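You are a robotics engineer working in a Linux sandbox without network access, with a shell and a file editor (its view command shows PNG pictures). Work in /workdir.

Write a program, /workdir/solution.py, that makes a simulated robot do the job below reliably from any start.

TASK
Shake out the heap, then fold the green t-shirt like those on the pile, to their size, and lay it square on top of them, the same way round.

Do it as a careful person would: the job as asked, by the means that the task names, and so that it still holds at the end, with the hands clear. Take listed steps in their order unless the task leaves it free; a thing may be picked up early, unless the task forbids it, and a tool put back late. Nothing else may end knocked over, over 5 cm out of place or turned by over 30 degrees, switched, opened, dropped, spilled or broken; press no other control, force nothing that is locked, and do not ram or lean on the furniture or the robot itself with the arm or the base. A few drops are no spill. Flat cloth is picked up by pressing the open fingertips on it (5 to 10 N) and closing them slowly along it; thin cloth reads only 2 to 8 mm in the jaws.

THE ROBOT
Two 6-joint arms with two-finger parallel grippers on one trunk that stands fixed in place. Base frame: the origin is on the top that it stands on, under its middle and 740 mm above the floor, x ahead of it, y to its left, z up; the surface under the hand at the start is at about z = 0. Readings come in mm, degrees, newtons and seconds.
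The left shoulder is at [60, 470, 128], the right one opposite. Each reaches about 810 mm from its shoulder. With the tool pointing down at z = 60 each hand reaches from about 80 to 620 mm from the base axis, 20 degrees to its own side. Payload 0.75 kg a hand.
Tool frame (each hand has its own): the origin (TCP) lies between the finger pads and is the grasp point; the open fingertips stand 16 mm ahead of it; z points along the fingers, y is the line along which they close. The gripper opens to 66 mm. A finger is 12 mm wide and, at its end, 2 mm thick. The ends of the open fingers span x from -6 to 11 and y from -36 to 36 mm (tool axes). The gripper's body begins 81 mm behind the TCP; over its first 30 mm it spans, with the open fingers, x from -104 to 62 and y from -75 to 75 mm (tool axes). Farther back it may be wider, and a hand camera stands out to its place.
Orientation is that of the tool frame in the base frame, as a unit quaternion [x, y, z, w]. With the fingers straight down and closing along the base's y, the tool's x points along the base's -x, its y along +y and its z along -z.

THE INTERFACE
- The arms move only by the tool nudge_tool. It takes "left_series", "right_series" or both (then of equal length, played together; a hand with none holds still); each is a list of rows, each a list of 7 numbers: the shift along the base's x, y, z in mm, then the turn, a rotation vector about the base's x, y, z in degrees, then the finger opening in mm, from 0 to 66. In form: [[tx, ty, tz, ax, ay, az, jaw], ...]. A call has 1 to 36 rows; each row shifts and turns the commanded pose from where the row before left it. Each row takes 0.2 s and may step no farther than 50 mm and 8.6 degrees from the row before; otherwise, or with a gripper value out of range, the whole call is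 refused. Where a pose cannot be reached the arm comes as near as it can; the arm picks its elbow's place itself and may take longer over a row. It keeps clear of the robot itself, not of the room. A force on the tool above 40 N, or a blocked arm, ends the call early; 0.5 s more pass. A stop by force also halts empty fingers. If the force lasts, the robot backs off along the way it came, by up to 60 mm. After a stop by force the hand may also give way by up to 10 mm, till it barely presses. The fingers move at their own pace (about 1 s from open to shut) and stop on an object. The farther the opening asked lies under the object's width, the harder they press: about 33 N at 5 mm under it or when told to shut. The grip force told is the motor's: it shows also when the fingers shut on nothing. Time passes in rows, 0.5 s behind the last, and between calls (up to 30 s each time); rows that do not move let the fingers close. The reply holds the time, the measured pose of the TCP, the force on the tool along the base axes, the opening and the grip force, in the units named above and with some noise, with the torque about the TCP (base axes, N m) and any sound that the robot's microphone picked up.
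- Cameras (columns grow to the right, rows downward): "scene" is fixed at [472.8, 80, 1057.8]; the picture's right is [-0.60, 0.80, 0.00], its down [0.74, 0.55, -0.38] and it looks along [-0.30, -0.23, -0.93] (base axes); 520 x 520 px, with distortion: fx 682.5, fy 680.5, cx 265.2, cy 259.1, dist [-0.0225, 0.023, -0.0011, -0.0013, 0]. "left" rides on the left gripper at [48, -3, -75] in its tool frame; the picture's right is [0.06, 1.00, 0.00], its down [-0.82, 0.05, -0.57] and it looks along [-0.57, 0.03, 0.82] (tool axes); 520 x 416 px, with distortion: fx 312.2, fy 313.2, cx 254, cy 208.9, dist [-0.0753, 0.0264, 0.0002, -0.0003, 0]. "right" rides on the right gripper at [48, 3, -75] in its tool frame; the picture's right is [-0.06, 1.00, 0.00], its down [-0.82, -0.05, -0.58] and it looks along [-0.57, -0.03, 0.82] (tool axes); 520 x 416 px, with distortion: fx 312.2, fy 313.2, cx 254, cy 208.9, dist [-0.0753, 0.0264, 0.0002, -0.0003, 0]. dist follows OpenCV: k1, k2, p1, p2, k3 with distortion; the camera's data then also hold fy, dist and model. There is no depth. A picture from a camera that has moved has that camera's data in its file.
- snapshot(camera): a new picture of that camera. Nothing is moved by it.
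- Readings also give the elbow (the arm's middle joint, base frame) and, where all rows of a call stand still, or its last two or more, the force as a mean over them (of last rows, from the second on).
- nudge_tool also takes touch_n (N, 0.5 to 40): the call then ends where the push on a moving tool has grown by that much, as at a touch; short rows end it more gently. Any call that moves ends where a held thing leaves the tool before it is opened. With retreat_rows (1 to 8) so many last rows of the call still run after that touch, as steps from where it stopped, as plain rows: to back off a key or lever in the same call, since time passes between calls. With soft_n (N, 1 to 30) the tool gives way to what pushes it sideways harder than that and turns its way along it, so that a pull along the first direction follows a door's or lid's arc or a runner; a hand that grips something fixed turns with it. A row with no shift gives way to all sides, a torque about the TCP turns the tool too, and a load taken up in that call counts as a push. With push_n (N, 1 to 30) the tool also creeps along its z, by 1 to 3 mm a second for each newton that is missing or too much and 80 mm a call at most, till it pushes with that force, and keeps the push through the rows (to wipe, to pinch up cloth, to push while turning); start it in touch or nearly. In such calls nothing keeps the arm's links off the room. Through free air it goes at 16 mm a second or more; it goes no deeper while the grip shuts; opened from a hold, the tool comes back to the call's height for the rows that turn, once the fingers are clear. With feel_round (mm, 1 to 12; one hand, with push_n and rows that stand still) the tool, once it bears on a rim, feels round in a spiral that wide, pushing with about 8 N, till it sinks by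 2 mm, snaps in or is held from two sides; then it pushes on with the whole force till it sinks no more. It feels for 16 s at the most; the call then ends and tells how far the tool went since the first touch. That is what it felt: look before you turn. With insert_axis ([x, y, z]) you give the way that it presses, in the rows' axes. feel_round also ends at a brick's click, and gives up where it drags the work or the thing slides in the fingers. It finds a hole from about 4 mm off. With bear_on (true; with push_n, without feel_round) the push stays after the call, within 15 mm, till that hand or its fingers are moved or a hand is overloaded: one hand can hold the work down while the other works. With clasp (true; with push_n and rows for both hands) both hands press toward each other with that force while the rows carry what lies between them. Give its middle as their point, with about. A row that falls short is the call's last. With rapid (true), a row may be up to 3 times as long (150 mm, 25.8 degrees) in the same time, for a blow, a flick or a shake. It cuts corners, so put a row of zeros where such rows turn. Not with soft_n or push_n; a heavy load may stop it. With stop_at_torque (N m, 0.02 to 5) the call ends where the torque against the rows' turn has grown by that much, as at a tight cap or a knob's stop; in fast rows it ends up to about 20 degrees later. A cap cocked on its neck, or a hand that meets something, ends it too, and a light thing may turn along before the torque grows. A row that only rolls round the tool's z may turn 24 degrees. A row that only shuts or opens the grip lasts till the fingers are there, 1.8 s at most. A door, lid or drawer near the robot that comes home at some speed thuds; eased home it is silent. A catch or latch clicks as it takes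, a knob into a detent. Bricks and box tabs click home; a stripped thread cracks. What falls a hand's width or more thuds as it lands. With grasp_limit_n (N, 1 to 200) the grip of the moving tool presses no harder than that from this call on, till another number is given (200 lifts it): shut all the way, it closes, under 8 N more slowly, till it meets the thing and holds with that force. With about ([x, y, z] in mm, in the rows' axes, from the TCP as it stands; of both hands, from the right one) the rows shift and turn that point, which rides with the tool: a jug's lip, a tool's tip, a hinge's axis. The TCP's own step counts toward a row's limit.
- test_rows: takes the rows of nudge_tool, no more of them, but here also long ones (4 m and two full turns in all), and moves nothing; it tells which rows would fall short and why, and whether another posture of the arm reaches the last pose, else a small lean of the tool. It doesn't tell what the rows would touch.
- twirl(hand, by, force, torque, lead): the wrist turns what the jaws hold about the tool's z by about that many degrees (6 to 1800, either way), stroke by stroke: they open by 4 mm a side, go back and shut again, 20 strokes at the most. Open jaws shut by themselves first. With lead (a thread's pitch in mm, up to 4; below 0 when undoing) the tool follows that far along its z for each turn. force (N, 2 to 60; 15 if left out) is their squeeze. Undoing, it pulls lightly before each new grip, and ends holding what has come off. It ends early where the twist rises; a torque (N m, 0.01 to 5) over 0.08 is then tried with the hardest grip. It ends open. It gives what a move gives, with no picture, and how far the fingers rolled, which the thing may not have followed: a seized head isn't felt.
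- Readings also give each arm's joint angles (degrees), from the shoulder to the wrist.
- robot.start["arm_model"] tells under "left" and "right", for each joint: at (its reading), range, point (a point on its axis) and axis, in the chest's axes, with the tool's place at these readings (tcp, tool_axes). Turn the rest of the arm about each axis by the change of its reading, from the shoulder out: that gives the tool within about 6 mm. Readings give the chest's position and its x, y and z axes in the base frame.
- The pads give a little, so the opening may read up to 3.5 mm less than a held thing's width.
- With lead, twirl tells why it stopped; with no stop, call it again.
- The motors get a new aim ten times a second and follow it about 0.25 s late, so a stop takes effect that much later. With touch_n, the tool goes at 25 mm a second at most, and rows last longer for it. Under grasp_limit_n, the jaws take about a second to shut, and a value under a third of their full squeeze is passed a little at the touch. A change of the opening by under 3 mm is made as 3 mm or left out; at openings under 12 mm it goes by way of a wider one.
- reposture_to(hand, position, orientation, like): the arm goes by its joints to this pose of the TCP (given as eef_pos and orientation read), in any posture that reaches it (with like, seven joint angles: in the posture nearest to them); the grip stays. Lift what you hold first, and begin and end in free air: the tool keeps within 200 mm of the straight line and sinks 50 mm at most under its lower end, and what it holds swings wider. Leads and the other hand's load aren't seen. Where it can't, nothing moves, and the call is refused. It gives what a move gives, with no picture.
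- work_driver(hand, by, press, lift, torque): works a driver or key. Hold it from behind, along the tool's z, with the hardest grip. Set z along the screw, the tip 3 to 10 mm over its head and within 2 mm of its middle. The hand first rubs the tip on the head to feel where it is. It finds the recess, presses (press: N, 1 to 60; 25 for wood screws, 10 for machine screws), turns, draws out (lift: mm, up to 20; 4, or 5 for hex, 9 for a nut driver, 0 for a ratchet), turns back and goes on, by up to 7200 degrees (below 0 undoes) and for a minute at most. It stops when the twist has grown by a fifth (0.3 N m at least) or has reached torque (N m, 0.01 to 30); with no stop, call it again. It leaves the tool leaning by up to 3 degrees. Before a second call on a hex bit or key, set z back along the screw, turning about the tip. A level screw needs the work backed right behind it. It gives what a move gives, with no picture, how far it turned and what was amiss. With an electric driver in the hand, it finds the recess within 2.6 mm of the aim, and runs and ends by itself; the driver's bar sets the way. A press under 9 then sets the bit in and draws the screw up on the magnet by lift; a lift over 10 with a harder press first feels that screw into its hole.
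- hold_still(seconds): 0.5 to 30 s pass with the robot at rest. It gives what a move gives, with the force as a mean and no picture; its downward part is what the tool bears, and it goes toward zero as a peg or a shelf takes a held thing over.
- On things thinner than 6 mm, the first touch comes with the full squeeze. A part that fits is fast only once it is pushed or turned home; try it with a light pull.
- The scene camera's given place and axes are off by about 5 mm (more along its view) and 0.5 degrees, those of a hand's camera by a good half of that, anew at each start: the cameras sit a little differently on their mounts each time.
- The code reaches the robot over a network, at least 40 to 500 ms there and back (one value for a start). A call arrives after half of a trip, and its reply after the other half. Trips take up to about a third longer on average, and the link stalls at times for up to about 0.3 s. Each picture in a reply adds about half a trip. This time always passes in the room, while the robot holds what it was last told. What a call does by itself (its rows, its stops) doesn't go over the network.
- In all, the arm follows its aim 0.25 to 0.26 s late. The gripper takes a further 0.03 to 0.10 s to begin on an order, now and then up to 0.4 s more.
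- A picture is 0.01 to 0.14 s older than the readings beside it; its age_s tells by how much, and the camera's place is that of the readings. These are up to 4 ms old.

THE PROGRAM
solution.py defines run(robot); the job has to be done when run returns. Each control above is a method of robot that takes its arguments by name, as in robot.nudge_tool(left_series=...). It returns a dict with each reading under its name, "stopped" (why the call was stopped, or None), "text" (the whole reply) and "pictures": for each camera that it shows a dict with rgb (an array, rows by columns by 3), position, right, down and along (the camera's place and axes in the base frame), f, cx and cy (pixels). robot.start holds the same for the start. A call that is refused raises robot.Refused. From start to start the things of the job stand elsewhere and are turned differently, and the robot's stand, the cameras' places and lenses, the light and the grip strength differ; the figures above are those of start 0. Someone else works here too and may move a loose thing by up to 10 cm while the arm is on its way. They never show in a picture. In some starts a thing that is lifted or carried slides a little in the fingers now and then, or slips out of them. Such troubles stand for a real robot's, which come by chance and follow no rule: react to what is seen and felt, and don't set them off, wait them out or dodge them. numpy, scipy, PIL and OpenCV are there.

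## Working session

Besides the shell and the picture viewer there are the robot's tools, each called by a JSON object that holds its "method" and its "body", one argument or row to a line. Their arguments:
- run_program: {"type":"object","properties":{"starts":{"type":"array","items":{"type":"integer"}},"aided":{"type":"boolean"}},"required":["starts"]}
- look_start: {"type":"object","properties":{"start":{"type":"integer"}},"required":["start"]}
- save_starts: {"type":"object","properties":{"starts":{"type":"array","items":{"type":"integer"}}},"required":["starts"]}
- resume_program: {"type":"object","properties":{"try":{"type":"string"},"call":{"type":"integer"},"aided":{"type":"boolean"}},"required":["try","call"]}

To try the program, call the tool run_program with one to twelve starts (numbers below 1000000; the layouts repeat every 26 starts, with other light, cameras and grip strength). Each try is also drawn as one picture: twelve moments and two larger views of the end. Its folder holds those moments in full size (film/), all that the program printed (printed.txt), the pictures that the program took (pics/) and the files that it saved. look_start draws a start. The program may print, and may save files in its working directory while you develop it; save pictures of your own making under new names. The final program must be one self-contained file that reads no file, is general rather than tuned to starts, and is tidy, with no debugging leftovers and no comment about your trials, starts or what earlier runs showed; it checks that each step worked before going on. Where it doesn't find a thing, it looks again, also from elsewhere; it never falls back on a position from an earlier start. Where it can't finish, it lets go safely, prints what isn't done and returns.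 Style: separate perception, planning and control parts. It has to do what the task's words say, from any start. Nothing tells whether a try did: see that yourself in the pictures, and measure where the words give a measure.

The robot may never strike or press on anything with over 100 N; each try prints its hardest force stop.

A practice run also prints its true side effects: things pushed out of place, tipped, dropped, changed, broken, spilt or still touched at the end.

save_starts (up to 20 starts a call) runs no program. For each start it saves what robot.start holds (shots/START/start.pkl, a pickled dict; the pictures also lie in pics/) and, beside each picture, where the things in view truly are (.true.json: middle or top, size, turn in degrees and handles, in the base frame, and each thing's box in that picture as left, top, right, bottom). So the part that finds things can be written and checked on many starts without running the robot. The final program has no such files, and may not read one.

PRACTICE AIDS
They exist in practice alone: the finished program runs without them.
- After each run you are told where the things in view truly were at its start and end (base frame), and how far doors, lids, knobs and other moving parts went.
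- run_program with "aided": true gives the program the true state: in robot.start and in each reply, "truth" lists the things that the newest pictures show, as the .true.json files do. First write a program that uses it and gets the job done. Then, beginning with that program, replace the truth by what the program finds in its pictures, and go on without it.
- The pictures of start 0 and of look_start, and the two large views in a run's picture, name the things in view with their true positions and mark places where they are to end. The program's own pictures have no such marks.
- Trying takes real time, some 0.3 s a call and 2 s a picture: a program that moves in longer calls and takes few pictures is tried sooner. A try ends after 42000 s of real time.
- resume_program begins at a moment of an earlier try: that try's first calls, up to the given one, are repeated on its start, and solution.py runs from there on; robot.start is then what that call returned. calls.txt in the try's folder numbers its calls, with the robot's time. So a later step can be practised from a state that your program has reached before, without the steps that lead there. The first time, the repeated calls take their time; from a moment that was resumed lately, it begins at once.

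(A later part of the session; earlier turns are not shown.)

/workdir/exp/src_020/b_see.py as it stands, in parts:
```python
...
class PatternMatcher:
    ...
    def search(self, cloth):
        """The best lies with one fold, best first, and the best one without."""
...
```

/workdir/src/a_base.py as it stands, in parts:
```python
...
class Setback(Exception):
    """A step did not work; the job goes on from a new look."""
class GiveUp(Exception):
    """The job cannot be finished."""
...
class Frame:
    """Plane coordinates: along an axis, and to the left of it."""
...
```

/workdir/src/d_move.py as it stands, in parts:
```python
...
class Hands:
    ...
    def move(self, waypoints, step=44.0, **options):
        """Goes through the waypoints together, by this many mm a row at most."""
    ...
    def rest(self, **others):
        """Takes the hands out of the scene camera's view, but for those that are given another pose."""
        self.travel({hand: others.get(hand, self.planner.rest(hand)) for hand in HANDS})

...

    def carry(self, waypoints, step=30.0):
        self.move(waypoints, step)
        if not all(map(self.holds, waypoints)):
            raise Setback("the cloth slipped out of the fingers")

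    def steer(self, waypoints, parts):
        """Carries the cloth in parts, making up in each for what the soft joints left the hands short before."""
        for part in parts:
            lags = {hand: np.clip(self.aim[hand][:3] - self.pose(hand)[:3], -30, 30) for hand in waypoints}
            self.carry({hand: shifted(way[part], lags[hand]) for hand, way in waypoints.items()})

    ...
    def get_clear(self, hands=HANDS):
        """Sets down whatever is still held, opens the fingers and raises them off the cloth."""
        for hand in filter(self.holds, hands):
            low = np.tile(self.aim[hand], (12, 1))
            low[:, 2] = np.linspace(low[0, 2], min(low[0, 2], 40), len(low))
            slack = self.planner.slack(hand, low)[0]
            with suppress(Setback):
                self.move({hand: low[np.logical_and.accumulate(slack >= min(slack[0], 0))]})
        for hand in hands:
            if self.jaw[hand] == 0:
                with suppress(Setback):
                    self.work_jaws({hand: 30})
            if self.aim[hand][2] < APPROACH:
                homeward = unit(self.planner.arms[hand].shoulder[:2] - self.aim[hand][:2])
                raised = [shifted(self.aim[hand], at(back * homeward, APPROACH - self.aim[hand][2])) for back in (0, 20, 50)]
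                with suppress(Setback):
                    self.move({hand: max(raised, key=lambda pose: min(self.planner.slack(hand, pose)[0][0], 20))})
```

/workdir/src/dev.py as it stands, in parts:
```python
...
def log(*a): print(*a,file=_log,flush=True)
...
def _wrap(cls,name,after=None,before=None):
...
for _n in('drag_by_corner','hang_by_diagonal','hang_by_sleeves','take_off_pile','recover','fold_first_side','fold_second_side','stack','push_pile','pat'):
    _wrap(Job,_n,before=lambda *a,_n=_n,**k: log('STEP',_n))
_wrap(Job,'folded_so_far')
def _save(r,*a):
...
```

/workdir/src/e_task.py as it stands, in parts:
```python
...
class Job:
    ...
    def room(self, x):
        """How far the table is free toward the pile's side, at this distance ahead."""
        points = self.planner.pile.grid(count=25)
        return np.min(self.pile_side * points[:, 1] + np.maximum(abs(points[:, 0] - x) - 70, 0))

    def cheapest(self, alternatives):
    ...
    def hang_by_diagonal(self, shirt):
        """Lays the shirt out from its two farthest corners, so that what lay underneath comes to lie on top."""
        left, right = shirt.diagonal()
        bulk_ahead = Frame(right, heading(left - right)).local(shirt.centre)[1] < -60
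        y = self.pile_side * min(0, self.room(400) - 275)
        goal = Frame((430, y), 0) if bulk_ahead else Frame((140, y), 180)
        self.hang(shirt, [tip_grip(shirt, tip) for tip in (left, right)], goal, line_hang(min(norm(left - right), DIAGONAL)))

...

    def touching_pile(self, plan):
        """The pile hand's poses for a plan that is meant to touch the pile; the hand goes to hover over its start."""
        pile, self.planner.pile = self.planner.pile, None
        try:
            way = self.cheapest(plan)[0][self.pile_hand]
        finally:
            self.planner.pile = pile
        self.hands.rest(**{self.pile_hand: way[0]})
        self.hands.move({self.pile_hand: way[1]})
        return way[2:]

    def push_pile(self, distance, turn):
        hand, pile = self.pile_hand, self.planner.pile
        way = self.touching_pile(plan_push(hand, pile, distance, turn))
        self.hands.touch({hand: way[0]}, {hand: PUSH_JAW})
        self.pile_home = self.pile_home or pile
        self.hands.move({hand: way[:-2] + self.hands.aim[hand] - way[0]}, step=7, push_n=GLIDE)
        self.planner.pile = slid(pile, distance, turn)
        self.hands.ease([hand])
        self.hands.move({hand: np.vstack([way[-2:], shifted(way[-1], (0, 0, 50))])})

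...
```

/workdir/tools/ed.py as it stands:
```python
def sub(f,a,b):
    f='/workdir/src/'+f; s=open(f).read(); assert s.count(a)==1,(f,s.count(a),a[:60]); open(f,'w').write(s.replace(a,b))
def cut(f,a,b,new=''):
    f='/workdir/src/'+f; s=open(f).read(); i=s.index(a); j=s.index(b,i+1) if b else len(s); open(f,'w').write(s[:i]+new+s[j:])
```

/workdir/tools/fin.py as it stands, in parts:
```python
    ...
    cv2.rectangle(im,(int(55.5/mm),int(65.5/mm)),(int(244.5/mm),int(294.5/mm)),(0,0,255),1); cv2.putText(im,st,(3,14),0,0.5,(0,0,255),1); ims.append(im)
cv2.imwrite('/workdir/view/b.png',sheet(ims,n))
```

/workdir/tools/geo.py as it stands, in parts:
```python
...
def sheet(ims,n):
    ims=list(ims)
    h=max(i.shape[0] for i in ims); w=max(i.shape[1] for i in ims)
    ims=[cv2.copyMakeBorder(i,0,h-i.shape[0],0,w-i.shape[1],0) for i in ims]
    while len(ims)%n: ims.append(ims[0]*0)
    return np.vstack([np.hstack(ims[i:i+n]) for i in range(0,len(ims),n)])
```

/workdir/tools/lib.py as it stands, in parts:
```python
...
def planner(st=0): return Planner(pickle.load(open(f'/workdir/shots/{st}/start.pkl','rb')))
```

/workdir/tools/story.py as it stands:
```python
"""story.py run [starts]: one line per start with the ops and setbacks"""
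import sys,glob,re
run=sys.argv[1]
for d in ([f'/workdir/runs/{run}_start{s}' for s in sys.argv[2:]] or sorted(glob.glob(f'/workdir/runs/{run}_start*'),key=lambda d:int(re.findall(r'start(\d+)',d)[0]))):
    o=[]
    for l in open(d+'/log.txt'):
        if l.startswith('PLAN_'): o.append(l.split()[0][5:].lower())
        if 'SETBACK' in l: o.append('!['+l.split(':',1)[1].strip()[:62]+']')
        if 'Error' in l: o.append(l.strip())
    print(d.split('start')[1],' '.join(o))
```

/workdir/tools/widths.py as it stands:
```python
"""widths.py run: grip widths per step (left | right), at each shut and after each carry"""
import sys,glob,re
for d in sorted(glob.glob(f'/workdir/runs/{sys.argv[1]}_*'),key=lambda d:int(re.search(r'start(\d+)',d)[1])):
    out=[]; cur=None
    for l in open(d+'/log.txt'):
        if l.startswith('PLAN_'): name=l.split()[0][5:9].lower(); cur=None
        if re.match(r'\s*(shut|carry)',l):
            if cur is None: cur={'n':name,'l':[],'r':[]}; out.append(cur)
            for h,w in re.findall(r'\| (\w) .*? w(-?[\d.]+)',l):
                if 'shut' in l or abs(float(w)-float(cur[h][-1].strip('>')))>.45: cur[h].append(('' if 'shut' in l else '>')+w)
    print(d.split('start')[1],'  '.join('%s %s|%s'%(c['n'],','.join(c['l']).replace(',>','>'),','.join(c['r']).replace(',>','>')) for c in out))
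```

```bash
cd /tmp/fk; tail -12 2/log.txt | cut -c1-200; grep -B3 -A12 Traceback 20/log.txt | cut -c1-160| head -30; echo; grep -v -E "settle|press|shut|tee own|offset" 5/log.txt | sed -n '14,75p' | cut -c1-190; echo; grep -v -E "settle|press|shut|tee own|offset" 21/log.txt | sed -n '20,75p' | cut -c1-190
```

```text
    way = self.cheapest(plan)[0][self.pile_hand]
                                 ^^^^^^^^^^^^^^
  File "/workdir/solution.py", line 1168, in pile_hand
    return HANDS[self.pile_side < 0]
                 ^^^^^^^^^^^^^^
  File "/workdir/solution.py", line 1164, in pile_side
    return int(np.sign(self.planner.pile.origin[1]))
                       ^^^^^^^^^^^^^^^^^^^^^^^^
AttributeError: 'NoneType' object has no attribute 'origin'

END #77 pile ([293, 265], 174.0)
     tee own [[216, -147, 1], [145, -163, 1], [79, -67, 1], [200, -231, 1]] neck [52, -146, 5] open 0.21 top 111.0 corners [[243, -200], [78, -47], [34, -126], [218, -252]] sides [58, 225, 90, 223]
STEP push_pile
PLAN_PUSH ([342, 349], -162.0, [224, 183]) 90 -27
  plan cost 18.9 cpu 0.2 ('l', [340, 501, -72, 0, -11], [415, 391, -99, 0, -11])
Traceback (most recent call last):
  File "/workdir/solution.py", line 1514, in run
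    try: _run(r)
         ~~~~^^^
  File "/workdir/solution.py", line 1424, in run
    step()
    ~~~~^^
  File "/workdir/solution.py", line 1412, in do
    self.stack()
    ~~~~~~~~~~^^
  File "/workdir/solution.py", line 1460, in g
    try: r=f(*a,**k)
           ~^^^^^^^^

  plan cost 23.0 cpu 2.7 ('r', [174, 14, 0, 0, 11], [125, -273, 90, 24, 22]) ('l', [366, 12, -1, 0, -11], [125, 97, 75, 0, -22])
  plan cost 37.2 cpu 2.7 ('r', [174, 14, 0, 0, 11], [150, -273, 90, 24, 22]) ('l', [366, 12, -1, 0, 0], [150, 97, 60, -12, -11])
  plan cost 40.7 cpu 2.7 ('r', [174, 14, 0, 0, 11], [100, -273, 75, -24, 0]) ('l', [366, 12, -1, 0, -11], [100, 97, 75, 0, -22])
carry #31 t43.5 w12 | r [285,-273,402] c[285,-273,402,90,0,22] F[-1,0,-1] w5.0 | l [285,97,402] c[285,97,402,75,-24,-22] F[1,0,0] w5.0
shake #32 t44.8 w12 | l [285,97,402] c[285,97,402,75,-24,-22] F[1,0,0] w0.0 | r [285,-273,402] c[285,-273,402,90,0,22] F[-1,0,-1] w5.0
SETBACK in carry : the cloth slipped out of the fingers
STEP recover
FAKE slack right -15.0 [ 143. -273.  130.   90.   24.   22.]
FAKE slack right -10.0 [ 160. -279.  135.   84.   24.   19.]
LOOK #40 centre [277, -98] area 108388 print 3044 star [242, -231] diag 475
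STEP hang_by_diagonal
PLAN_HANG ([140, -109], 180.0, 0)
  plan cost 18.1 cpu 1.3 ('l', [372, 100, -126, 0, 0], [122, 108, -90, 24, 22]) ('r', [191, -297, 77, 0, -11], [122, -327, 90, 24, 22])
  plan cost 34.4 cpu 1.5 ('l', [372, 100, -126, 0, 0], [147, 108, -90, 24, 22]) ('r', [191, -297, 77, 0, -11], [147, -327, 90, 24, 22])
  plan cost 36.4 cpu 1.3 ('l', [372, 100, -126, 0, 0], [97, 108, -90, 12, 22]) ('r', [191, -297, 77, 0, -11], [97, -327, 90, 36, 22])
carry #48 t67.9 w17 | l [285,108,402] c[285,108,402,-90,24,22] F[1,0,0] w5.0 | r [285,-327,402] c[285,-327,402,90,0,22] F[-1,0,-1] w5.0
shake #49 t69.2 w17 | l [285,108,402] c[285,108,402,-90,24,22] F[1,0,0] w5.0 | r [285,-327,402] c[285,-327,402,90,0,22] F[-1,0,-1] w5.0
carry #50 t73.9 w17 | l [140,108,19] c[140,108,19,-90,24,22] F[1,0,0] w5.0 | r [140,-327,19] c[140,-327,19,90,24,22] F[-1,0,-1] w5.0
let_go #52 t76.1 w17 | l [119,123,92] c[119,123,92,-90,24,22] F[1,0,0] w17.0 | r [116,-341,92] c[116,-341,92,90,36,22] F[-1,0,-1] w17.0
LOOK #54 centre [261, -127] area 99304 print 0 star None diag 500
STEP hang_by_diagonal
PLAN_HANG ([430, -109], 0.0, 0)
  plan cost 22.4 cpu 1.3 ('l', [150, 122, -66, 0, 11], [448, 121, -90, -12, 11]) ('r', [153, -343, 56, 0, -22], [448, -339, 90, 12, 33])
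  plan cost 38.7 cpu 1.3 ('l', [150, 122, -66, 0, 11], [473, 121, -90, 0, 11]) ('r', [153, -343, 56, 0, -22], [473, -339, 75, 12, 33])
  plan cost 40.8 cpu 1.3 ('l', [150, 122, -66, 0, 11], [423, 121, -90, -24, 11]) ('r', [153, -343, 56, 0, -22], [423, -339, 90, 24, 33])
carry #62 t89.0 w22 | l [285,121,402] c[285,121,402,-90,12,22] F[1,0,0] w5.0 | r [285,-339,402] c[285,-339,402,90,0,33] F[-1,0,-1] w5.0
shake #63 t90.3 w22 | l [285,121,402] c[285,121,402,-90,12,22] F[1,0,0] w5.0 | r [285,-339,402] c[285,-339,402,90,0,33] F[-1,0,-1] w5.0
carry #64 t95.0 w22 | l [430,121,19] c[430,121,19,-90,-12,11] F[1,0,0] w5.0 | r [430,-339,19] c[430,-339,19,90,12,33] F[-1,0,-1] w5.0
let_go #66 t97.2 w22 | l [437,131,92] c[437,131,92,-90,-12,11] F[1,0,0] w17.0 | r [434,-344,92] c[434,-344,92,90,12,33] F[-1,0,-1] w17.0
LOOK #68 centre [308, -91] area 99140 print 3040 star [260, -22] diag 500
STEP hang_by_sleeves
PLAN_HANG ([225, -75], 180.0, 0)
  plan cost 19.1 cpu 1.6 ('l', [417, 126, -125, 0, -11], [225, 146, -90, 12, 11]) ('r', [150, -207, 39, 0, -11], [225, -296, 90, 24, 22])
  plan cost 35.6 cpu 1.5 ('l', [417, 126, -125, 0, -11], [250, 146, -90, 12, 11]) ('r', [150, -207, 39, 0, -11], [250, -296, 90, 12, 22])
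  plan cost 36.6 cpu 1.5 ('l', [417, 126, -110, 0, -11], [200, 146, -75, 12, 11]) ('r', [150, -207, 39, 0, -11], [200, -296, 90, 24, 22])
carry #76 t110.7 w27 | l [285,147,402] c[285,147,402,-90,12,22] F[1,0,0] w5.0 | r [285,-296,402] c[285,-296,402,90,0,22] F[-1,0,-1] w5.0
shake #77 t112.8 w27 | l [285,147,402] c[285,147,402,-90,12,22] F[1,0,0] w5.0 | r [285,-296,402] c[285,-296,402,90,0,22] F[-1,0,-1] w5.0
carry #78 t118.1 w27 | l [225,146,21] c[225,146,21,-90,12,11] F[1,0,0] w5.0 | r [225,-296,21] c[225,-296,21,90,24,22] F[-1,0,-1] w5.0
let_go #80 t120.1 w27 | l [218,160,94] c[218,160,94,-90,12,11] F[1,0,0] w17.0 | r [215,-306,94] c[215,-306,94,90,24,22] F[-1,0,-1] w17.0
LOOK #82 centre [264, -89] area 81824 print 3036 star [212, -90] diag 466
STEP fold_first_side
PLAN_HANG ([143, -88], 180.0, 0)
  plan cost 22.8 cpu 1.9 ('r', [172, 5, 1, 0, 11], [125, -273, 90, 24, 22]) ('l', [364, 10, 2, 0, -11], [125, 97, 75, 0, -22])
  plan cost 37.2 cpu 2.0 ('r', [172, 5, 1, 0, 11], [150, -273, 90, 24, 22]) ('l', [364, 10, 2, 0, 0], [150, 97, 60, -12, -11])
  plan cost 40.6 cpu 2.6 ('r', [172, 5, 1, 0, 11], [100, -273, 75, -24, 0]) ('l', [364, 10, 2, 0, -11], [100, 97, 75, 0, -22])
carry #90 t133.4 w34 | r [285,-273,402] c[285,-273,402,90,0,22] F[-1,0,-1] w5.0 | l [285,97,402] c[285,97,402,75,-24,-22] F[1,0,0] w5.0
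shake #91 t134.7 w34 | l [285,97,402] c[285,97,402,75,-24,-22] F[1,0,0] w5.0 | r [285,-273,402] c[285,-273,402,90,0,22] F[-1,0,-1] w5.0
carry #92 t139.6 w34 | r [143,-273,19] c[143,-273,19,90,24,22] F[-1,0,-1] w5.0 | l [143,97,19] c[143,97,19,75,0,-22] F[1,0,0] w5.0
let_go #94 t141.8 w34 | r [121,-287,92] c[121,-287,92,90,36,22] F[-1,0,-1] w17.0 | l [123,112,92] c[123,112,92,75,0,-22] F[1,0,0] w17.0
STEP fold_second_side
LOOK #96 centre [273, -97] area 108124 print 3008 star [244, -233] diag 475
PLAN_TUCK [1, 0]
  plan cost 3.8 cpu 0.9 ('l', [321, 96, -87, 0, 0], [339, 100, -87, -12, 0]) ('r', [342, -266, 93, 0, 0], [360, -268, 93, 24, 0])
  plan cost inf cpu 0.0
carry #104 t155.3 w36 | l [276,97,47] c[276,97,47,-87,-12,0] F[1,0,0] w5.0 | r [297,-273,47] c[297,-273,47,93,24,0] F[-1,0,-1] w5.0
carry #105 t156.2 w36 | l [321,100,19] c[321,100,19,-87,-12,0] F[1,0,0] w5.0 | r [342,-270,19] c[342,-270,19,93,24,0] F[-1,0,-1] w5.0
let_go #107 t158.4 w36 | l [330,113,92] c[330,113,92,-87,-12,0] F[1,0,0] w17.0 | r [348,-278,92] c[348,-278,92,93,24,0] F[-1,0,-1] w17.0
STEP stack
PILE #115 ([319, 275], 169.7, [224, 184], 'star', [30, 1], 5) true ([319, 275], 170.0)
PILE close [321, 275] 169.7 true ([319, 275], 170.0)
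LOOK #119 centre [236, -99] area 77948 print 2996 star [243, -233] diag 448
CROSS [235, -79] 93.3 [53, -62] box [427, 187] star [-154, 1]

shake #31 t48.8 w13 | l [285,322,402] c[285,322,402,-90,0,22] F[1,0,1] w0.0 | r [285,-48,402] c[285,-48,402,-75,36,-22] F[-1,0,0] w5.0
SETBACK in carry : the cloth slipped out of the fingers
STEP recover
FAKE slack left -5.0 [162. 348.  93. -90. -12.  22.]
LOOK #39 centre [313, 130] area 108128 print 3048 star [283, -5] diag 476
STEP hang_by_diagonal
PLAN_HANG ([140, 0], 180.0, 0)
    blocked right 19 [170, -218, 26] -2
    blocked right 20 [140, -218, 12] -12
    blocked right 21 [122, -218, 15] -12
  plan cost 32668.4 cpu 1.9 ('l', [400, 332, -126, 0, 11], [122, 218, -90, 36, 11]) ('r', [237, -74, 82, 0, 11], [122, -218, 165, 36, 55])
    blocked right 20 [165, -218, 12] -7
    blocked right 21 [147, -218, 15] -12
  plan cost 21977.0 cpu 1.7 ('l', [400, 332, -126, 0, 11], [147, 218, -90, 36, 11]) ('r', [237, -74, 82, 0, 11], [147, -218, -180, 24, 66])
    blocked right 19 [145, -218, 26] -12
    blocked right 20 [115, -218, 12] -12
    blocked right 21 [97, -218, 15] -12
  plan cost 33626.0 cpu 1.4 ('l', [400, 332, -126, 0, 11], [97, 218, -90, 36, 11]) ('r', [237, -74, 82, 0, 11], [97, -218, 90, -24, 11])
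SETBACK in take : the shirt lies out of reach
STEP recover
LOOK #40 centre [313, 130] area 108128 print 3048 star [283, -5] diag 476
STEP hang_by_diagonal
PLAN_HANG ([140, 0], 180.0, 0)
    blocked right 19 [170, -218, 26] -2
    blocked right 20 [140, -218, 12] -12
    blocked right 21 [122, -218, 15] -12
  plan cost 32668.4 cpu 1.7 ('l', [400, 332, -126, 0, 11], [122, 218, -90, 36, 11]) ('r', [237, -74, 82, 0, 11], [122, -218, 165, 36, 55])
    blocked right 20 [165, -218, 12] -7
    blocked right 21 [147, -218, 15] -12
  plan cost 21977.0 cpu 1.6 ('l', [400, 332, -126, 0, 11], [147, 218, -90, 36, 11]) ('r', [237, -74, 82, 0, 11], [147, -218, -180, 24, 66])
    blocked right 19 [145, -218, 26] -12
    blocked right 20 [115, -218, 12] -12
    blocked right 21 [97, -218, 15] -12
  plan cost 33626.0 cpu 1.3 ('l', [400, 332, -126, 0, 11], [97, 218, -90, 36, 11]) ('r', [237, -74, 82, 0, 11], [97, -218, 90, -24, 11])
SETBACK in take : the shirt lies out of reach
STEP recover
LOOK #41 centre [313, 130] area 108128 print 3048 star [283, -5] diag 476
STEP drag_by_corner
  plan cost 25.7 cpu 0.6 ('l', [237, -74, -98, 0, 11], [260, 410, -128, 0, 11])
  plan cost inf cpu 0.0
  plan cost 41.6 cpu 0.5 ('l', [211, -58, -134, 0, 11], [260, 410, -134, 0, 11])
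  plan cost inf cpu 0.0
carry #48 t71.5 w24 | l [260,-122,507] c[260,-122,507,-98,60,66] F[1,0,1] w5.0
shake #49 t73.6 w24 | l [260,-122,507] c[260,-122,507,-98,60,66] F[1,0,1] w5.0 | r [330,-440,220] c[330,-440,220,6,0,0] F[-1,0,0] w66.0
carry #50 t79.1 w24 | l [260,410,22] c[260,410,22,-128,0,11] F[1,0,1] w5.0
let_go #52 t81.1 w24 | l [246,414,92] c[246,414,92,-128,0,11] F[1,0,1] w17.0
LOOK #54 centre [266, 168] area 29384 print 0 star None diag 470
STEP hang_by_diagonal
PLAN_HANG ([140, 0], 180.0, 0)
    blocked right 19 [170, -215, 26] -2
    blocked right 20 [140, -215, 12] -12
    blocked right 21 [122, -215, 15] -12
  plan cost 32618.1 cpu 1.3 ('l', [261, 396, -86, 0, 11], [122, 215, -90, 36, 11]) ('r', [260, -34, 89, 0, 11], [122, -215, -165, 0, 44])
    blocked right 20 [165, -215, 12] -7
    blocked right 21 [147, -215, 15] -12
  plan cost 21927.8 cpu 1.3 ('l', [261, 396, -86, 0, 11], [147, 215, -90, 36, 11]) ('r', [260, -34, 89, 0, 11], [147, -215, -165, 0, 55])
```

```bash
cd /workdir/tools && export OMP_NUM_THREADS=1; python - <<'E'
from ed import *
cut('e_task.py','    def touching_pile(','    def push_pile(','''    def touching_pile(self, plan):
        """The pile hand's poses for a plan that is meant to touch the pile; the hand goes to hover over its start."""
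        hand, pile, self.planner.pile = self.pile_hand, self.planner.pile, None
        try:
            way = self.cheapest(plan)[0][hand]
        finally:
            self.planner.pile = pile
        self.hands.rest(**{hand: way[0]})
        self.hands.move({hand: way[1]})
        return way[2:]

''')
sub('e_task.py','''        y = self.pile_side * min(0, self.room(400) - 275)
        goal = Frame((430, y), 0) if bulk_ahead else Frame((140, y), 180)
''','''        x = 420 if bulk_ahead else 140
        goal = Frame((x, self.pile_side * min(-40, self.room(x) - 275, self.room(280) - 240)), 0 if bulk_ahead else 180)
''')
sub('d_move.py','for back in (0, 20, 50)]','for back in (0, 25, -25, 50, -50)]')
cut('d_move.py','    def carry(','    def steer(','''    def check_grips(self, hands):
        if not all(map(self.holds, hands)):
            raise Setback("the cloth slipped out of the fingers")

    def carry(self, waypoints, step=30.0):
        self.check_grips(waypoints)
        self.move(waypoints, step)
        self.check_grips(waypoints)

''')
E
python make.py; (python fake.py 2 7 20 22 23 1 > /tmp/o1 2>&1 &  SLIP=2 python fake.py 5 21 15 > /tmp/o2 2>&1; wait); cat /tmp/o1 /tmp/o2
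```

```text
[]
2 t 137 cpu 24 slack -2 gap 31 plan_pat []
7 t 132 cpu 21 slack -1 gap 28 plan_pat []
20 t 166 cpu 23 slack -12 gap 55 pushed ['FAKE slack left -12.0 [352. 468.  10. -73.   0. -11.]', 'FAKE slack left -12.0 [385. 152.  10. -95.   0. -11.]']
22 t 166 cpu 24 slack -12 gap 33 pushed ['FAKE slack left -12.0 [447. 408.  10. -96.  -0.  11.]', 'FAKE slack left -12.0 [ 409.  147.    9. -100.    0.  -22.]']
23 t 136 cpu 21 slack -14 gap 30 plan_pat ['FAKE slack left -14.0 [153. 314. 332. -96. -19.  15.]']
1 t 137 cpu 23 slack -2 gap 22 plan_pat []
Starting over: the cloth slipped out of the fingers
5 t 229 cpu 40 slack -0 gap 36 plan_pat ['SETBACK in carry : the cloth slipped out of the fingers']
Starting over: the cloth slipped out of the fingers
21 t 237 cpu 39 slack -2 gap 30 plan_pat ['SETBACK in carry : the cloth slipped out of the fingers']
Starting over: the cloth slipped out of the fingers
15 t 251 cpu 38 slack -2 gap 44 plan_pat ['SETBACK in carry : the cloth slipped out of the fingers']
```

```bash
cd /workdir/tools && export OMP_NUM_THREADS=1; python - <<'E'
from ed import *
sub('dev.py',"""    _wrap(Job,_n,before=lambda *a,_n=_n,**k: log('STEP',_n))
""","""    _wrap(Job,_n,before=lambda *a,_n=_n,**k: _step(_n))
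_LIMIT=3600
def _step(n):
    log('STEP',n)
    if n[:4] in('drag','hang','take','fold') and _time.time()-_t0>_LIMIT: raise GiveUp('dev time limit')
""")
s=open('story.py').read().replace("if l.startswith('PLAN_'): o.append(l.split()[0][5:].lower())","if l.startswith('STEP'): o.append(l.split()[1].replace('hang_by_','').replace('fold_','').replace('_side','').replace('_by_corner','').replace('_pile',''))"); open('story.py','w').write(s)
E
python make.py 1=pass 8=STACK_BITE=28 19='HEM_SPARE=0;SHOULDER_SPARE=-4' 41=pass 0=pass 3=STACK_BITE=16 6='SHOULDER_SPARE=-8;HEM_SPARE=10' 10='SHOULDER_SPARE=-8;HEM_SPARE=2' 13=STACK_BITE=30 16=STACK_STRETCH=9 22=pass 25='SHOULDER_SPARE=-4;HEM_SPARE=-2;STACK_BITE=18'
(python fake.py 0 3 6 10 13 > /tmp/o1 2>&1 &  python fake.py 16 25 8 19 41 > /tmp/o2 2>&1; wait); cat /tmp/o1 /tmp/o2 | cut -c1-200
```

```text
[1, 8, 19, 41, 0, 3, 6, 10, 13, 16, 22, 25]
0 t 170 cpu 26 slack -12 gap 32 pushed ['FAKE slack left -12.0 [409. 397.  10. -84.  -0.  11.]', 'FAKE slack left -12.0 [423. 137.  10. -90.  -0. -11.]']
3 t 163 cpu 24 slack -12 gap 25 pushed ['FAKE slack left -12.0 [375. 421.  10. -84.  -0.   0.]', 'FAKE slack left -12.0 [388. 161.   9. -91.  -0. -22.]']
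6 t 158 cpu 25 slack -12 gap 29 pushed ['FAKE slack left -12.0 [298. 383.  10. -71.  -0.  11.]', 'FAKE slack left -12.0 [372. 151.  10. -74.  -0. -11.]']
10 t 162 cpu 25 slack -12 gap 32 pushed ['FAKE slack left -12.0 [400. 419.  10. -94.   0.   0.]', 'FAKE slack left -12.0 [376. 177.   9. -96.   0. -22.]']
13 t 163 cpu 26 slack -12 gap 26 pushed ['FAKE slack left -12.0 [320. 441.  10. -74.  -0.   0.]', 'FAKE slack left -12.0 [370. 168.   9. -85.  -0. -22.]']
16 t 160 cpu 27 slack -12 gap 56 pushed ['FAKE slack left -12.0 [346. 403.  10. -78.  -0.  11.]', 'FAKE slack left -12.0 [383. 145.  10. -85.  -0. -11.]']
25 t 163 cpu 22 slack -12 gap 27 pushed ['FAKE slack left -12.0 [412. 426.  10. -87.   0.   0.]', 'FAKE slack left -12.0 [396. 146.   9. -99.  -0. -22.]']
8 no truth 'folded green t-shirttop'
19 t 136 cpu 24 slack -2 gap 19 plan_pat []
41 t 134 cpu 20 slack -0 gap 31 plan_pat []
```

{"method": "run_program", "body": {
  "starts": [1,8,19,41,0,3,6,10,13,16,22,25],
  "aided": true
}}

```text
start 1: the program ran to its end; ended at 229 s after 112 calls; force stops 0; side effects: tee is still touched; picture: runs/021_start1/film.png
truly, at the start (base frame, mm): green t-shirt middle [160.0, 97.0, 32.0], its own corners (two of the hem, then the upper outer ends) [[81.0, 105.0, 1.0], [154.0, 101.0, 1.0], [193.0, -8.0, 1.0], [118.0, 181.0, 1.0]], the middle of its top edge [239.0, 61.0, 5.0], 21% lying open; advent wreath leaflet middle [307.0, -836.0, 93.0], turned -88.0 degrees; folded green t-shirt middle [80.0, -240.0, 39.0], turned -100.0 degrees; folded green t-shirt middle [90.0, -241.0, 18.0], turned -103.0 degrees; pile board middle [86.0, -236.0, 4.0], turned -101.0 degrees
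truly, at the end (base frame, mm): green t-shirt middle [57.0, -265.0, 66.0], its own corners (two of the hem, then the upper outer ends) [[134.0, -189.0, 54.0], [117.0, -349.0, 32.0], [120.0, -317.0, 53.0], [108.0, -243.0, 56.0]], the middle of its top edge [140.0, -311.0, 52.0], 26% lying open; folded green t-shirt middle [77.0, -244.0, 39.0], turned -102.0 degrees; folded green t-shirt middle [89.0, -241.0, 18.0], turned -103.0 degrees; pile board middle [86.0, -236.0, 4.0], turned -101.0 degrees; advent wreath leaflet middle [307.0, -836.0, 93.0], turned -88.0 degrees

start 8: the program ran to its end; ended at 228 s after 95 calls; force stops 0; side effects: none; picture: runs/021_start8/film.png
truly, at the start (base frame, mm): green t-shirt middle [215.0, 146.0, 32.0], its own corners (two of the hem, then the upper outer ends) [[137.0, 137.0, 1.0], [209.0, 149.0, 1.0], [271.0, 51.0, 1.0], [156.0, 219.0, 1.0]], the middle of its top edge [301.0, 129.0, 5.0], 21% lying open
truly, at the end (base frame, mm): green t-shirt middle [-26.0, -200.0, 50.0], its own corners (two of the hem, then the upper outer ends) [[33.0, -102.0, 47.0], [39.0, -269.0, 63.0], [7.0, -316.0, 10.0], [29.0, -185.0, 59.0]], the middle of its top edge [94.0, -177.0, 53.0], 35% lying open; advent wreath leaflet middle [293.0, -821.0, 93.0], turned -92.0 degrees; folded green t-shirt middle [37.0, -205.0, 18.0], turned -87.0 degrees; folded green t-shirt middle [19.0, -202.0, 39.0], turned -80.0 degrees; pile board middle [37.0, -199.0, 4.0], turned -84.0 degrees

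start 19: the program ran to its end; ended at 223 s after 93 calls; force stops 0; side effects: none; picture: runs/021_start19/film.png
truly, at the start (base frame, mm): green t-shirt middle [187.0, 160.0, 32.0], its own corners (two of the hem, then the upper outer ends) [[113.0, 132.0, 1.0], [179.0, 162.0, 1.0], [264.0, 81.0, 1.0], [111.0, 217.0, 1.0]], the middle of its top edge [274.0, 164.0, 5.0], 21% lying open; folded green t-shirt middle [133.0, -251.0, 39.0], turned -91.0 degrees; folded green t-shirt middle [143.0, -254.0, 18.0], turned -94.0 degrees; pile board middle [138.0, -247.0, 4.0], turned -93.0 degrees; advent wreath leaflet middle [419.0, -776.0, 93.0], turned -83.0 degrees
truly, at the end (base frame, mm): green t-shirt middle [110.0, -246.0, 63.0], its own corners (two of the hem, then the upper outer ends) [[198.0, -195.0, 54.0], [137.0, -334.0, 13.0], [175.0, -294.0, 57.0], [154.0, -272.0, 56.0]], the middle of its top edge [219.0, -229.0, 52.0], 29% lying open; folded green t-shirt middle [131.0, -239.0, 39.0], turned -91.0 degrees; folded green t-shirt middle [142.0, -242.0, 18.0], turned -94.0 degrees; pile board middle [138.0, -247.0, 4.0], turned -93.0 degrees; advent wreath leaflet middle [419.0, -776.0, 93.0], turned -83.0 degrees

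start 41: the program ran to its end; ended at 267 s after 110 calls; force stops 0; side effects: none; picture: runs/021_start41/film.png
truly, at the start (base frame, mm): green t-shirt middle [270.0, 158.0, 32.0], its own corners (two of the hem, then the upper outer ends) [[203.0, 116.0, 1.0], [263.0, 158.0, 1.0], [362.0, 96.0, 1.0], [185.0, 198.0, 1.0]], the middle of its top edge [354.0, 180.0, 5.0], 21% lying open; folded green t-shirt middle [167.0, -267.0, 39.0], turned -94.0 degrees; folded green t-shirt middle [177.0, -269.0, 18.0], turned -97.0 degrees; pile board middle [173.0, -263.0, 4.0], turned -95.0 degrees; advent wreath leaflet middle [448.0, -786.0, 93.0], turned -84.0 degrees
truly, at the end (base frame, mm): green t-shirt middle [131.0, -265.0, 63.0], its own corners (two of the hem, then the upper outer ends) [[216.0, -222.0, 61.0], [180.0, -350.0, 53.0], [197.0, -309.0, 57.0], [183.0, -274.0, 56.0]], the middle of its top edge [248.0, -265.0, 51.0], 31% lying open; folded green t-shirt middle [166.0, -270.0, 39.0], turned -96.0 degrees; folded green t-shirt middle [177.0, -269.0, 18.0], turned -97.0 degrees; pile board middle [173.0, -263.0, 4.0], turned -95.0 degrees; advent wreath leaflet middle [448.0, -786.0, 93.0], turned -84.0 degrees

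start 0: the program ran to its end; ended at 251 s after 120 calls; force stops 0; side effects: none; picture: runs/021_start0/film.png
truly, at the start (base frame, mm): green t-shirt middle [253.0, -191.0, 32.0], its own corners (two of the hem, then the upper outer ends) [[330.0, -173.0, 1.0], [260.0, -194.0, 1.0], [187.0, -102.0, 1.0], [320.0, -257.0, 1.0]], the middle of its top edge [167.0, -183.0, 5.0], 20% lying open; folded green t-shirt middle [375.0, 288.0, 39.0], turned 100.0 degrees; folded green t-shirt middle [364.0, 276.0, 18.0], turned 98.0 degrees; pile board middle [370.0, 282.0, 4.0], turned 99.0 degrees
truly, at the end (base frame, mm): green t-shirt middle [425.0, 307.0, 65.0], its own corners (two of the hem, then the upper outer ends) [[360.0, 222.0, 57.0], [353.0, 331.0, 57.0], [388.0, 296.0, 66.0], [389.0, 316.0, 80.0]], the middle of its top edge [320.0, 272.0, 51.0], 27% lying open; folded green t-shirt middle [380.0, 297.0, 39.0], turned 101.0 degrees; folded green t-shirt middle [367.0, 283.0, 18.0], turned 99.0 degrees; pile board middle [371.0, 289.0, 4.0], turned 100.0 degrees

start 3: the program ran to its end; ended at 249 s after 115 calls; force stops 0; side effects: none; picture: runs/021_start3/film.png
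truly, at the start (base frame, mm): green t-shirt middle [308.0, -178.0, 32.0], its own corners (two of the hem, then the upper outer ends) [[387.0, -178.0, 1.0], [315.0, -182.0, 1.0], [265.0, -77.0, 1.0], [358.0, -258.0, 1.0]], the middle of its top edge [226.0, -151.0, 5.0], 21% lying open; folded green t-shirt middle [341.0, 308.0, 39.0], turned 98.0 degrees; folded green t-shirt middle [329.0, 297.0, 18.0], turned 96.0 degrees; pile board middle [336.0, 303.0, 4.0], turned 97.0 degrees
truly, at the end (base frame, mm): green t-shirt middle [369.0, 315.0, 64.0], its own corners (two of the hem, then the upper outer ends) [[298.0, 225.0, 56.0], [286.0, 367.0, 56.0], [318.0, 311.0, 63.0], [351.0, 319.0, 72.0]], the middle of its top edge [263.0, 287.0, 51.0], 30% lying open; folded green t-shirt middle [341.0, 311.0, 39.0], turned 96.0 degrees; folded green t-shirt middle [327.0, 304.0, 18.0], turned 92.0 degrees; pile board middle [333.0, 302.0, 4.0], turned 95.0 degrees

start 6: the program ran to its end; ended at 253 s after 136 calls; force stops 0; side effects: none; picture: runs/021_start6/film.png
truly, at the start (base frame, mm): green t-shirt middle [230.0, -170.0, 32.0], its own corners (two of the hem, then the upper outer ends) [[309.0, -176.0, 1.0], [237.0, -175.0, 1.0], [195.0, -66.0, 1.0], [274.0, -254.0, 1.0]], the middle of its top edge [150.0, -136.0, 5.0], 21% lying open; folded green t-shirt middle [288.0, 268.0, 39.0], turned 112.0 degrees; folded green t-shirt middle [280.0, 257.0, 18.0], turned 109.0 degrees; pile board middle [285.0, 261.0, 4.0], turned 110.0 degrees
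truly, at the end (base frame, mm): green t-shirt middle [324.0, 264.0, 59.0], its own corners (two of the hem, then the upper outer ends) [[299.0, 152.0, 28.0], [266.0, 330.0, 51.0], [245.0, 307.0, 60.0], [259.0, 236.0, 60.0]], the middle of its top edge [220.0, 192.0, 51.0], 34% lying open; folded green t-shirt middle [301.0, 264.0, 39.0], turned 114.0 degrees; folded green t-shirt middle [284.0, 260.0, 18.0], turned 109.0 degrees; pile board middle [284.0, 265.0, 4.0], turned 111.0 degrees

start 10: the program ran to its end; ended at 118 s after 77 calls; force stops 0; side effects: none; picture: runs/021_start10/film.png
truly, at the start (base frame, mm): green t-shirt middle [233.0, -76.0, 32.0], its own corners (two of the hem, then the upper outer ends) [[312.0, -89.0, 1.0], [239.0, -81.0, 1.0], [207.0, 31.0, 1.0], [270.0, -163.0, 1.0]], the middle of its top edge [157.0, -36.0, 5.0], 20% lying open; folded green t-shirt middle [346.0, 314.0, 39.0], turned 88.0 degrees; folded green t-shirt middle [334.0, 309.0, 18.0], turned 85.0 degrees; pile board middle [341.0, 309.0, 4.0], turned 87.0 degrees
truly, at the end (base frame, mm): green t-shirt middle [255.0, -111.0, 7.0], its own corners (two of the hem, then the upper outer ends) [[380.0, 114.0, 9.0], [189.0, 114.0, 2.0], [250.0, -196.0, 3.0], [441.0, -206.0, 9.0]], the middle of its top edge [212.0, -301.0, 2.0], 73% lying open; folded green t-shirt middle [346.0, 314.0, 39.0], turned 88.0 degrees; folded green t-shirt middle [334.0, 309.0, 18.0], turned 85.0 degrees; pile board middle [341.0, 309.0, 4.0], turned 87.0 degrees
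Starting over: a pose was out of reach
Starting over: a pose was out of reach
Starting over: a pose was out of reach
Starting over: a pose was out of reach
Not done: the shirt does not lie neatly folded on the pile
Not done: a pose was out of reach

start 13: the program ran to its end; ended at 227 s after 113 calls; force stops 0; side effects: none; picture: runs/021_start13/film.png
truly, at the start (base frame, mm): green t-shirt middle [239.0, -58.0, 32.0], its own corners (two of the hem, then the upper outer ends) [[317.0, -67.0, 1.0], [245.0, -63.0, 1.0], [206.0, 47.0, 1.0], [280.0, -143.0, 1.0]], the middle of its top edge [160.0, -22.0, 5.0], 21% lying open; folded green t-shirt middle [306.0, 324.0, 39.0], turned 108.0 degrees; folded green t-shirt middle [297.0, 311.0, 18.0], turned 106.0 degrees; pile board middle [302.0, 318.0, 4.0], turned 107.0 degrees
truly, at the end (base frame, mm): green t-shirt middle [246.0, -101.0, 6.0], its own corners (two of the hem, then the upper outer ends) [[380.0, 126.0, 2.0], [167.0, 126.0, 2.0], [239.0, -204.0, 6.0], [439.0, -216.0, 6.0]], the middle of its top edge [202.0, -293.0, 2.0], 75% lying open; folded green t-shirt middle [306.0, 325.0, 39.0], turned 108.0 degrees; folded green t-shirt middle [297.0, 312.0, 18.0], turned 105.0 degrees; pile board middle [302.0, 319.0, 4.0], turned 107.0 degrees
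Starting over: stopped in row 14 (left hand): the held thing left the tool; the commanded pose is now the measured one
Not done: dev time limit

start 16: the program ran to its end; ended at 282 s after 131 calls; force stops 0; side effects: none; picture: runs/021_start16/film.png
truly, at the start (base frame, mm): green t-shirt middle [183.0, -42.0, 32.0], its own corners (two of the hem, then the upper outer ends) [[262.0, -52.0, 1.0], [189.0, -47.0, 1.0], [152.0, 63.0, 1.0], [224.0, -128.0, 1.0]], the middle of its top edge [105.0, -5.0, 5.0], 21% lying open; folded green t-shirt middle [322.0, 291.0, 39.0], turned 105.0 degrees; folded green t-shirt middle [312.0, 280.0, 18.0], turned 102.0 degrees; pile board middle [318.0, 285.0, 4.0], turned 103.0 degrees
truly, at the end (base frame, mm): green t-shirt middle [354.0, 304.0, 62.0], its own corners (two of the hem, then the upper outer ends) [[285.0, 230.0, 55.0], [248.0, 364.0, 65.0], [276.0, 328.0, 60.0], [303.0, 307.0, 71.0]], the middle of its top edge [253.0, 256.0, 57.0], 31% lying open; folded green t-shirt middle [327.0, 298.0, 39.0], turned 104.0 degrees; folded green t-shirt middle [316.0, 286.0, 18.0], turned 102.0 degrees; pile board middle [317.0, 293.0, 4.0], turned 104.0 degrees

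start 22: the program ran to its end; ended at 224 s after 96 calls; force stops 0; side effects: none; picture: runs/021_start22/film.png
truly, at the start (base frame, mm): green t-shirt middle [232.0, -160.0, 32.0], its own corners (two of the hem, then the upper outer ends) [[311.0, -158.0, 1.0], [238.0, -164.0, 1.0], [185.0, -60.0, 1.0], [284.0, -239.0, 1.0]], the middle of its top edge [148.0, -135.0, 5.0], 20% lying open; folded green t-shirt middle [408.0, 308.0, 39.0], turned 87.0 degrees; folded green t-shirt middle [398.0, 305.0, 18.0], turned 84.0 degrees; pile board middle [402.0, 304.0, 4.0], turned 85.0 degrees
truly, at the end (base frame, mm): green t-shirt middle [184.0, -59.0, 13.0], its own corners (two of the hem, then the upper outer ends) [[128.0, 154.0, 8.0], [225.0, 105.0, 3.0], [175.0, -113.0, 1.0], [349.0, -109.0, 1.0]], the middle of its top edge [138.0, -235.0, 3.0], 44% lying open; folded green t-shirt middle [408.0, 308.0, 39.0], turned 87.0 degrees; folded green t-shirt middle [398.0, 305.0, 18.0], turned 84.0 degrees; pile board middle [402.0, 304.0, 4.0], turned 85.0 degrees
Starting over: stopped in row 15 (left hand): the held thing left the tool; the commanded pose is now the measured one
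Not done: dev time limit

start 25: the program ran to its end; ended at 221 s after 111 calls; force stops 0; side effects: none; picture: runs/021_start25/film.png
truly, at the start (base frame, mm): green t-shirt middle [190.0, -146.0, 32.0], its own corners (two of the hem, then the upper outer ends) [[266.0, -122.0, 1.0], [198.0, -147.0, 1.0], [119.0, -62.0, 1.0], [262.0, -207.0, 1.0]], the middle of its top edge [103.0, -144.0, 5.0], 21% lying open; folded green t-shirt middle [372.0, 315.0, 39.0], turned 95.0 degrees; folded green t-shirt middle [360.0, 308.0, 18.0], turned 92.0 degrees; pile board middle [367.0, 310.0, 4.0], turned 94.0 degrees
truly, at the end (base frame, mm): green t-shirt middle [393.0, 316.0, 64.0], its own corners (two of the hem, then the upper outer ends) [[299.0, 260.0, 58.0], [340.0, 399.0, 30.0], [332.0, 321.0, 55.0], [347.0, 326.0, 78.0]], the middle of its top edge [283.0, 295.0, 51.0], 29% lying open; folded green t-shirt middle [376.0, 305.0, 39.0], turned 92.0 degrees; folded green t-shirt middle [365.0, 303.0, 18.0], turned 91.0 degrees; pile board middle [368.0, 307.0, 4.0], turned 92.0 degrees
```

```bash
cd /workdir/tools; export OMP_NUM_THREADS=1; python story.py 021; python widths.py 021; cat > tops2.py <<'E'
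"""tops2.py N scale run [starts]: the pictures of the pile's top"""
import sys,glob,re,cv2
from geo import sheet
ims=[]
for d in ([f'/workdir/runs/{sys.argv[3]}_start{s}' for s in sys.argv[4:]] or sorted(glob.glob(f'/workdir/runs/{sys.argv[3]}_*'),key=lambda d:int(re.search(r'start(\d+)',d)[1]))):
    for f in sorted(glob.glob(d+'/top_*.png')):
        im=cv2.resize(cv2.imread(f),None,fx=float(sys.argv[2]),fy=float(sys.argv[2]),interpolation=cv2.INTER_AREA); cv2.putText(im,d.split('start')[1]+'/'+f[-5],(3,14),0,.5,(0,0,255),1); ims.append(im)
cv2.imwrite('/workdir/view/b.png',sheet(ims,int(sys.argv[1])))
E
python tops2.py 6 0.8 021
```

```text
0 sleeves first second stack push pat pat push
1 sleeves sleeves first second stack pat pat ![a pose was out of reach]
3 sleeves first second stack push pat pat push
6 sleeves first second stack push push pat pat push
8 sleeves first second stack pat pat
10 sleeves first second ![a pose was out of reach] recover ![a pose was out of reach] recover ![a pose was out of reach] recover ![a pose was out of reach] recover ![a pose was out of reach]
13 sleeves first ![stopped in row 14 (left hand): the held thing left the tool; t] recover drag sleeves sleeves first second
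16 sleeves sleeves first second stack push pat pat push
19 sleeves first second stack pat pat
22 sleeves first ![stopped in row 15 (left hand): the held thing left the tool; t] recover drag drag diagonal drag
25 sleeves first second stack push pat pat push
41 sleeves first second stack pat pat ![a pose was out of reach]
0 hang 3.4|3.4  hang 3.4|4.2>3.4  tuck 3.8|4.6  stac 6.5|6.5
1 hang 3.2|3.6  hang 2.9|3.6  hang 4.0|3.6  tuck 3.2|3.6  stac 7.9>7.2|6.8>3.6
3 hang 3.8|3.5  hang 4.5>3.8|3.5  tuck 3.8|4.2  stac 6.3|6.6
6 hang 3.5|3.0>2.3  hang 3.2>2.7|4.4>3.9  tuck 3.6|3.5  stac 7.5>6.8|6.8>5.2
8 hang 4.3>3.8|3.6  hang 4.1>3.6|4.8>3.8  tuck 4.1>3.6|3.6  stac 6.2>5.5|4.8
10 hang 3.7|3.5>3.0  hang 3.0|3.7
13 hang 2.3|5.2>4.1  hang 3.8|4.9>3.8,4.3  hang 3.2|4.3  hang 2.9|3.8  hang 3.5|8.1>2.9
16 hang 3.1|3.6  hang 5.0>2.9|3.8  hang 5.0>2.4|4.1>3.6  tuck 4.3>3.8|4.3  stac 7.0>6.5|7.2>6.7
19 hang 3.8|4.0  hang 4.0|5.0>4.2>4.8  tuck 4.2|4.2  stac 7.0|7.4>6.7
22 hang 2.8|3.9>3.4  hang 4.2|4.2>3.6,3.4>2.8,3.6  hang 2.8|4.5>3.9
25 hang 3.4|3.8  hang 3.6>3.1|4.3>3.8  tuck 4.1|4.3>3.6  stac 6.7>6.0|7.0>6.5
41 hang 3.0|2.3  hang 4.0|6.6>3.6  tuck 3.6|3.6  stac 7.3>6.6|6.6>5.0
```

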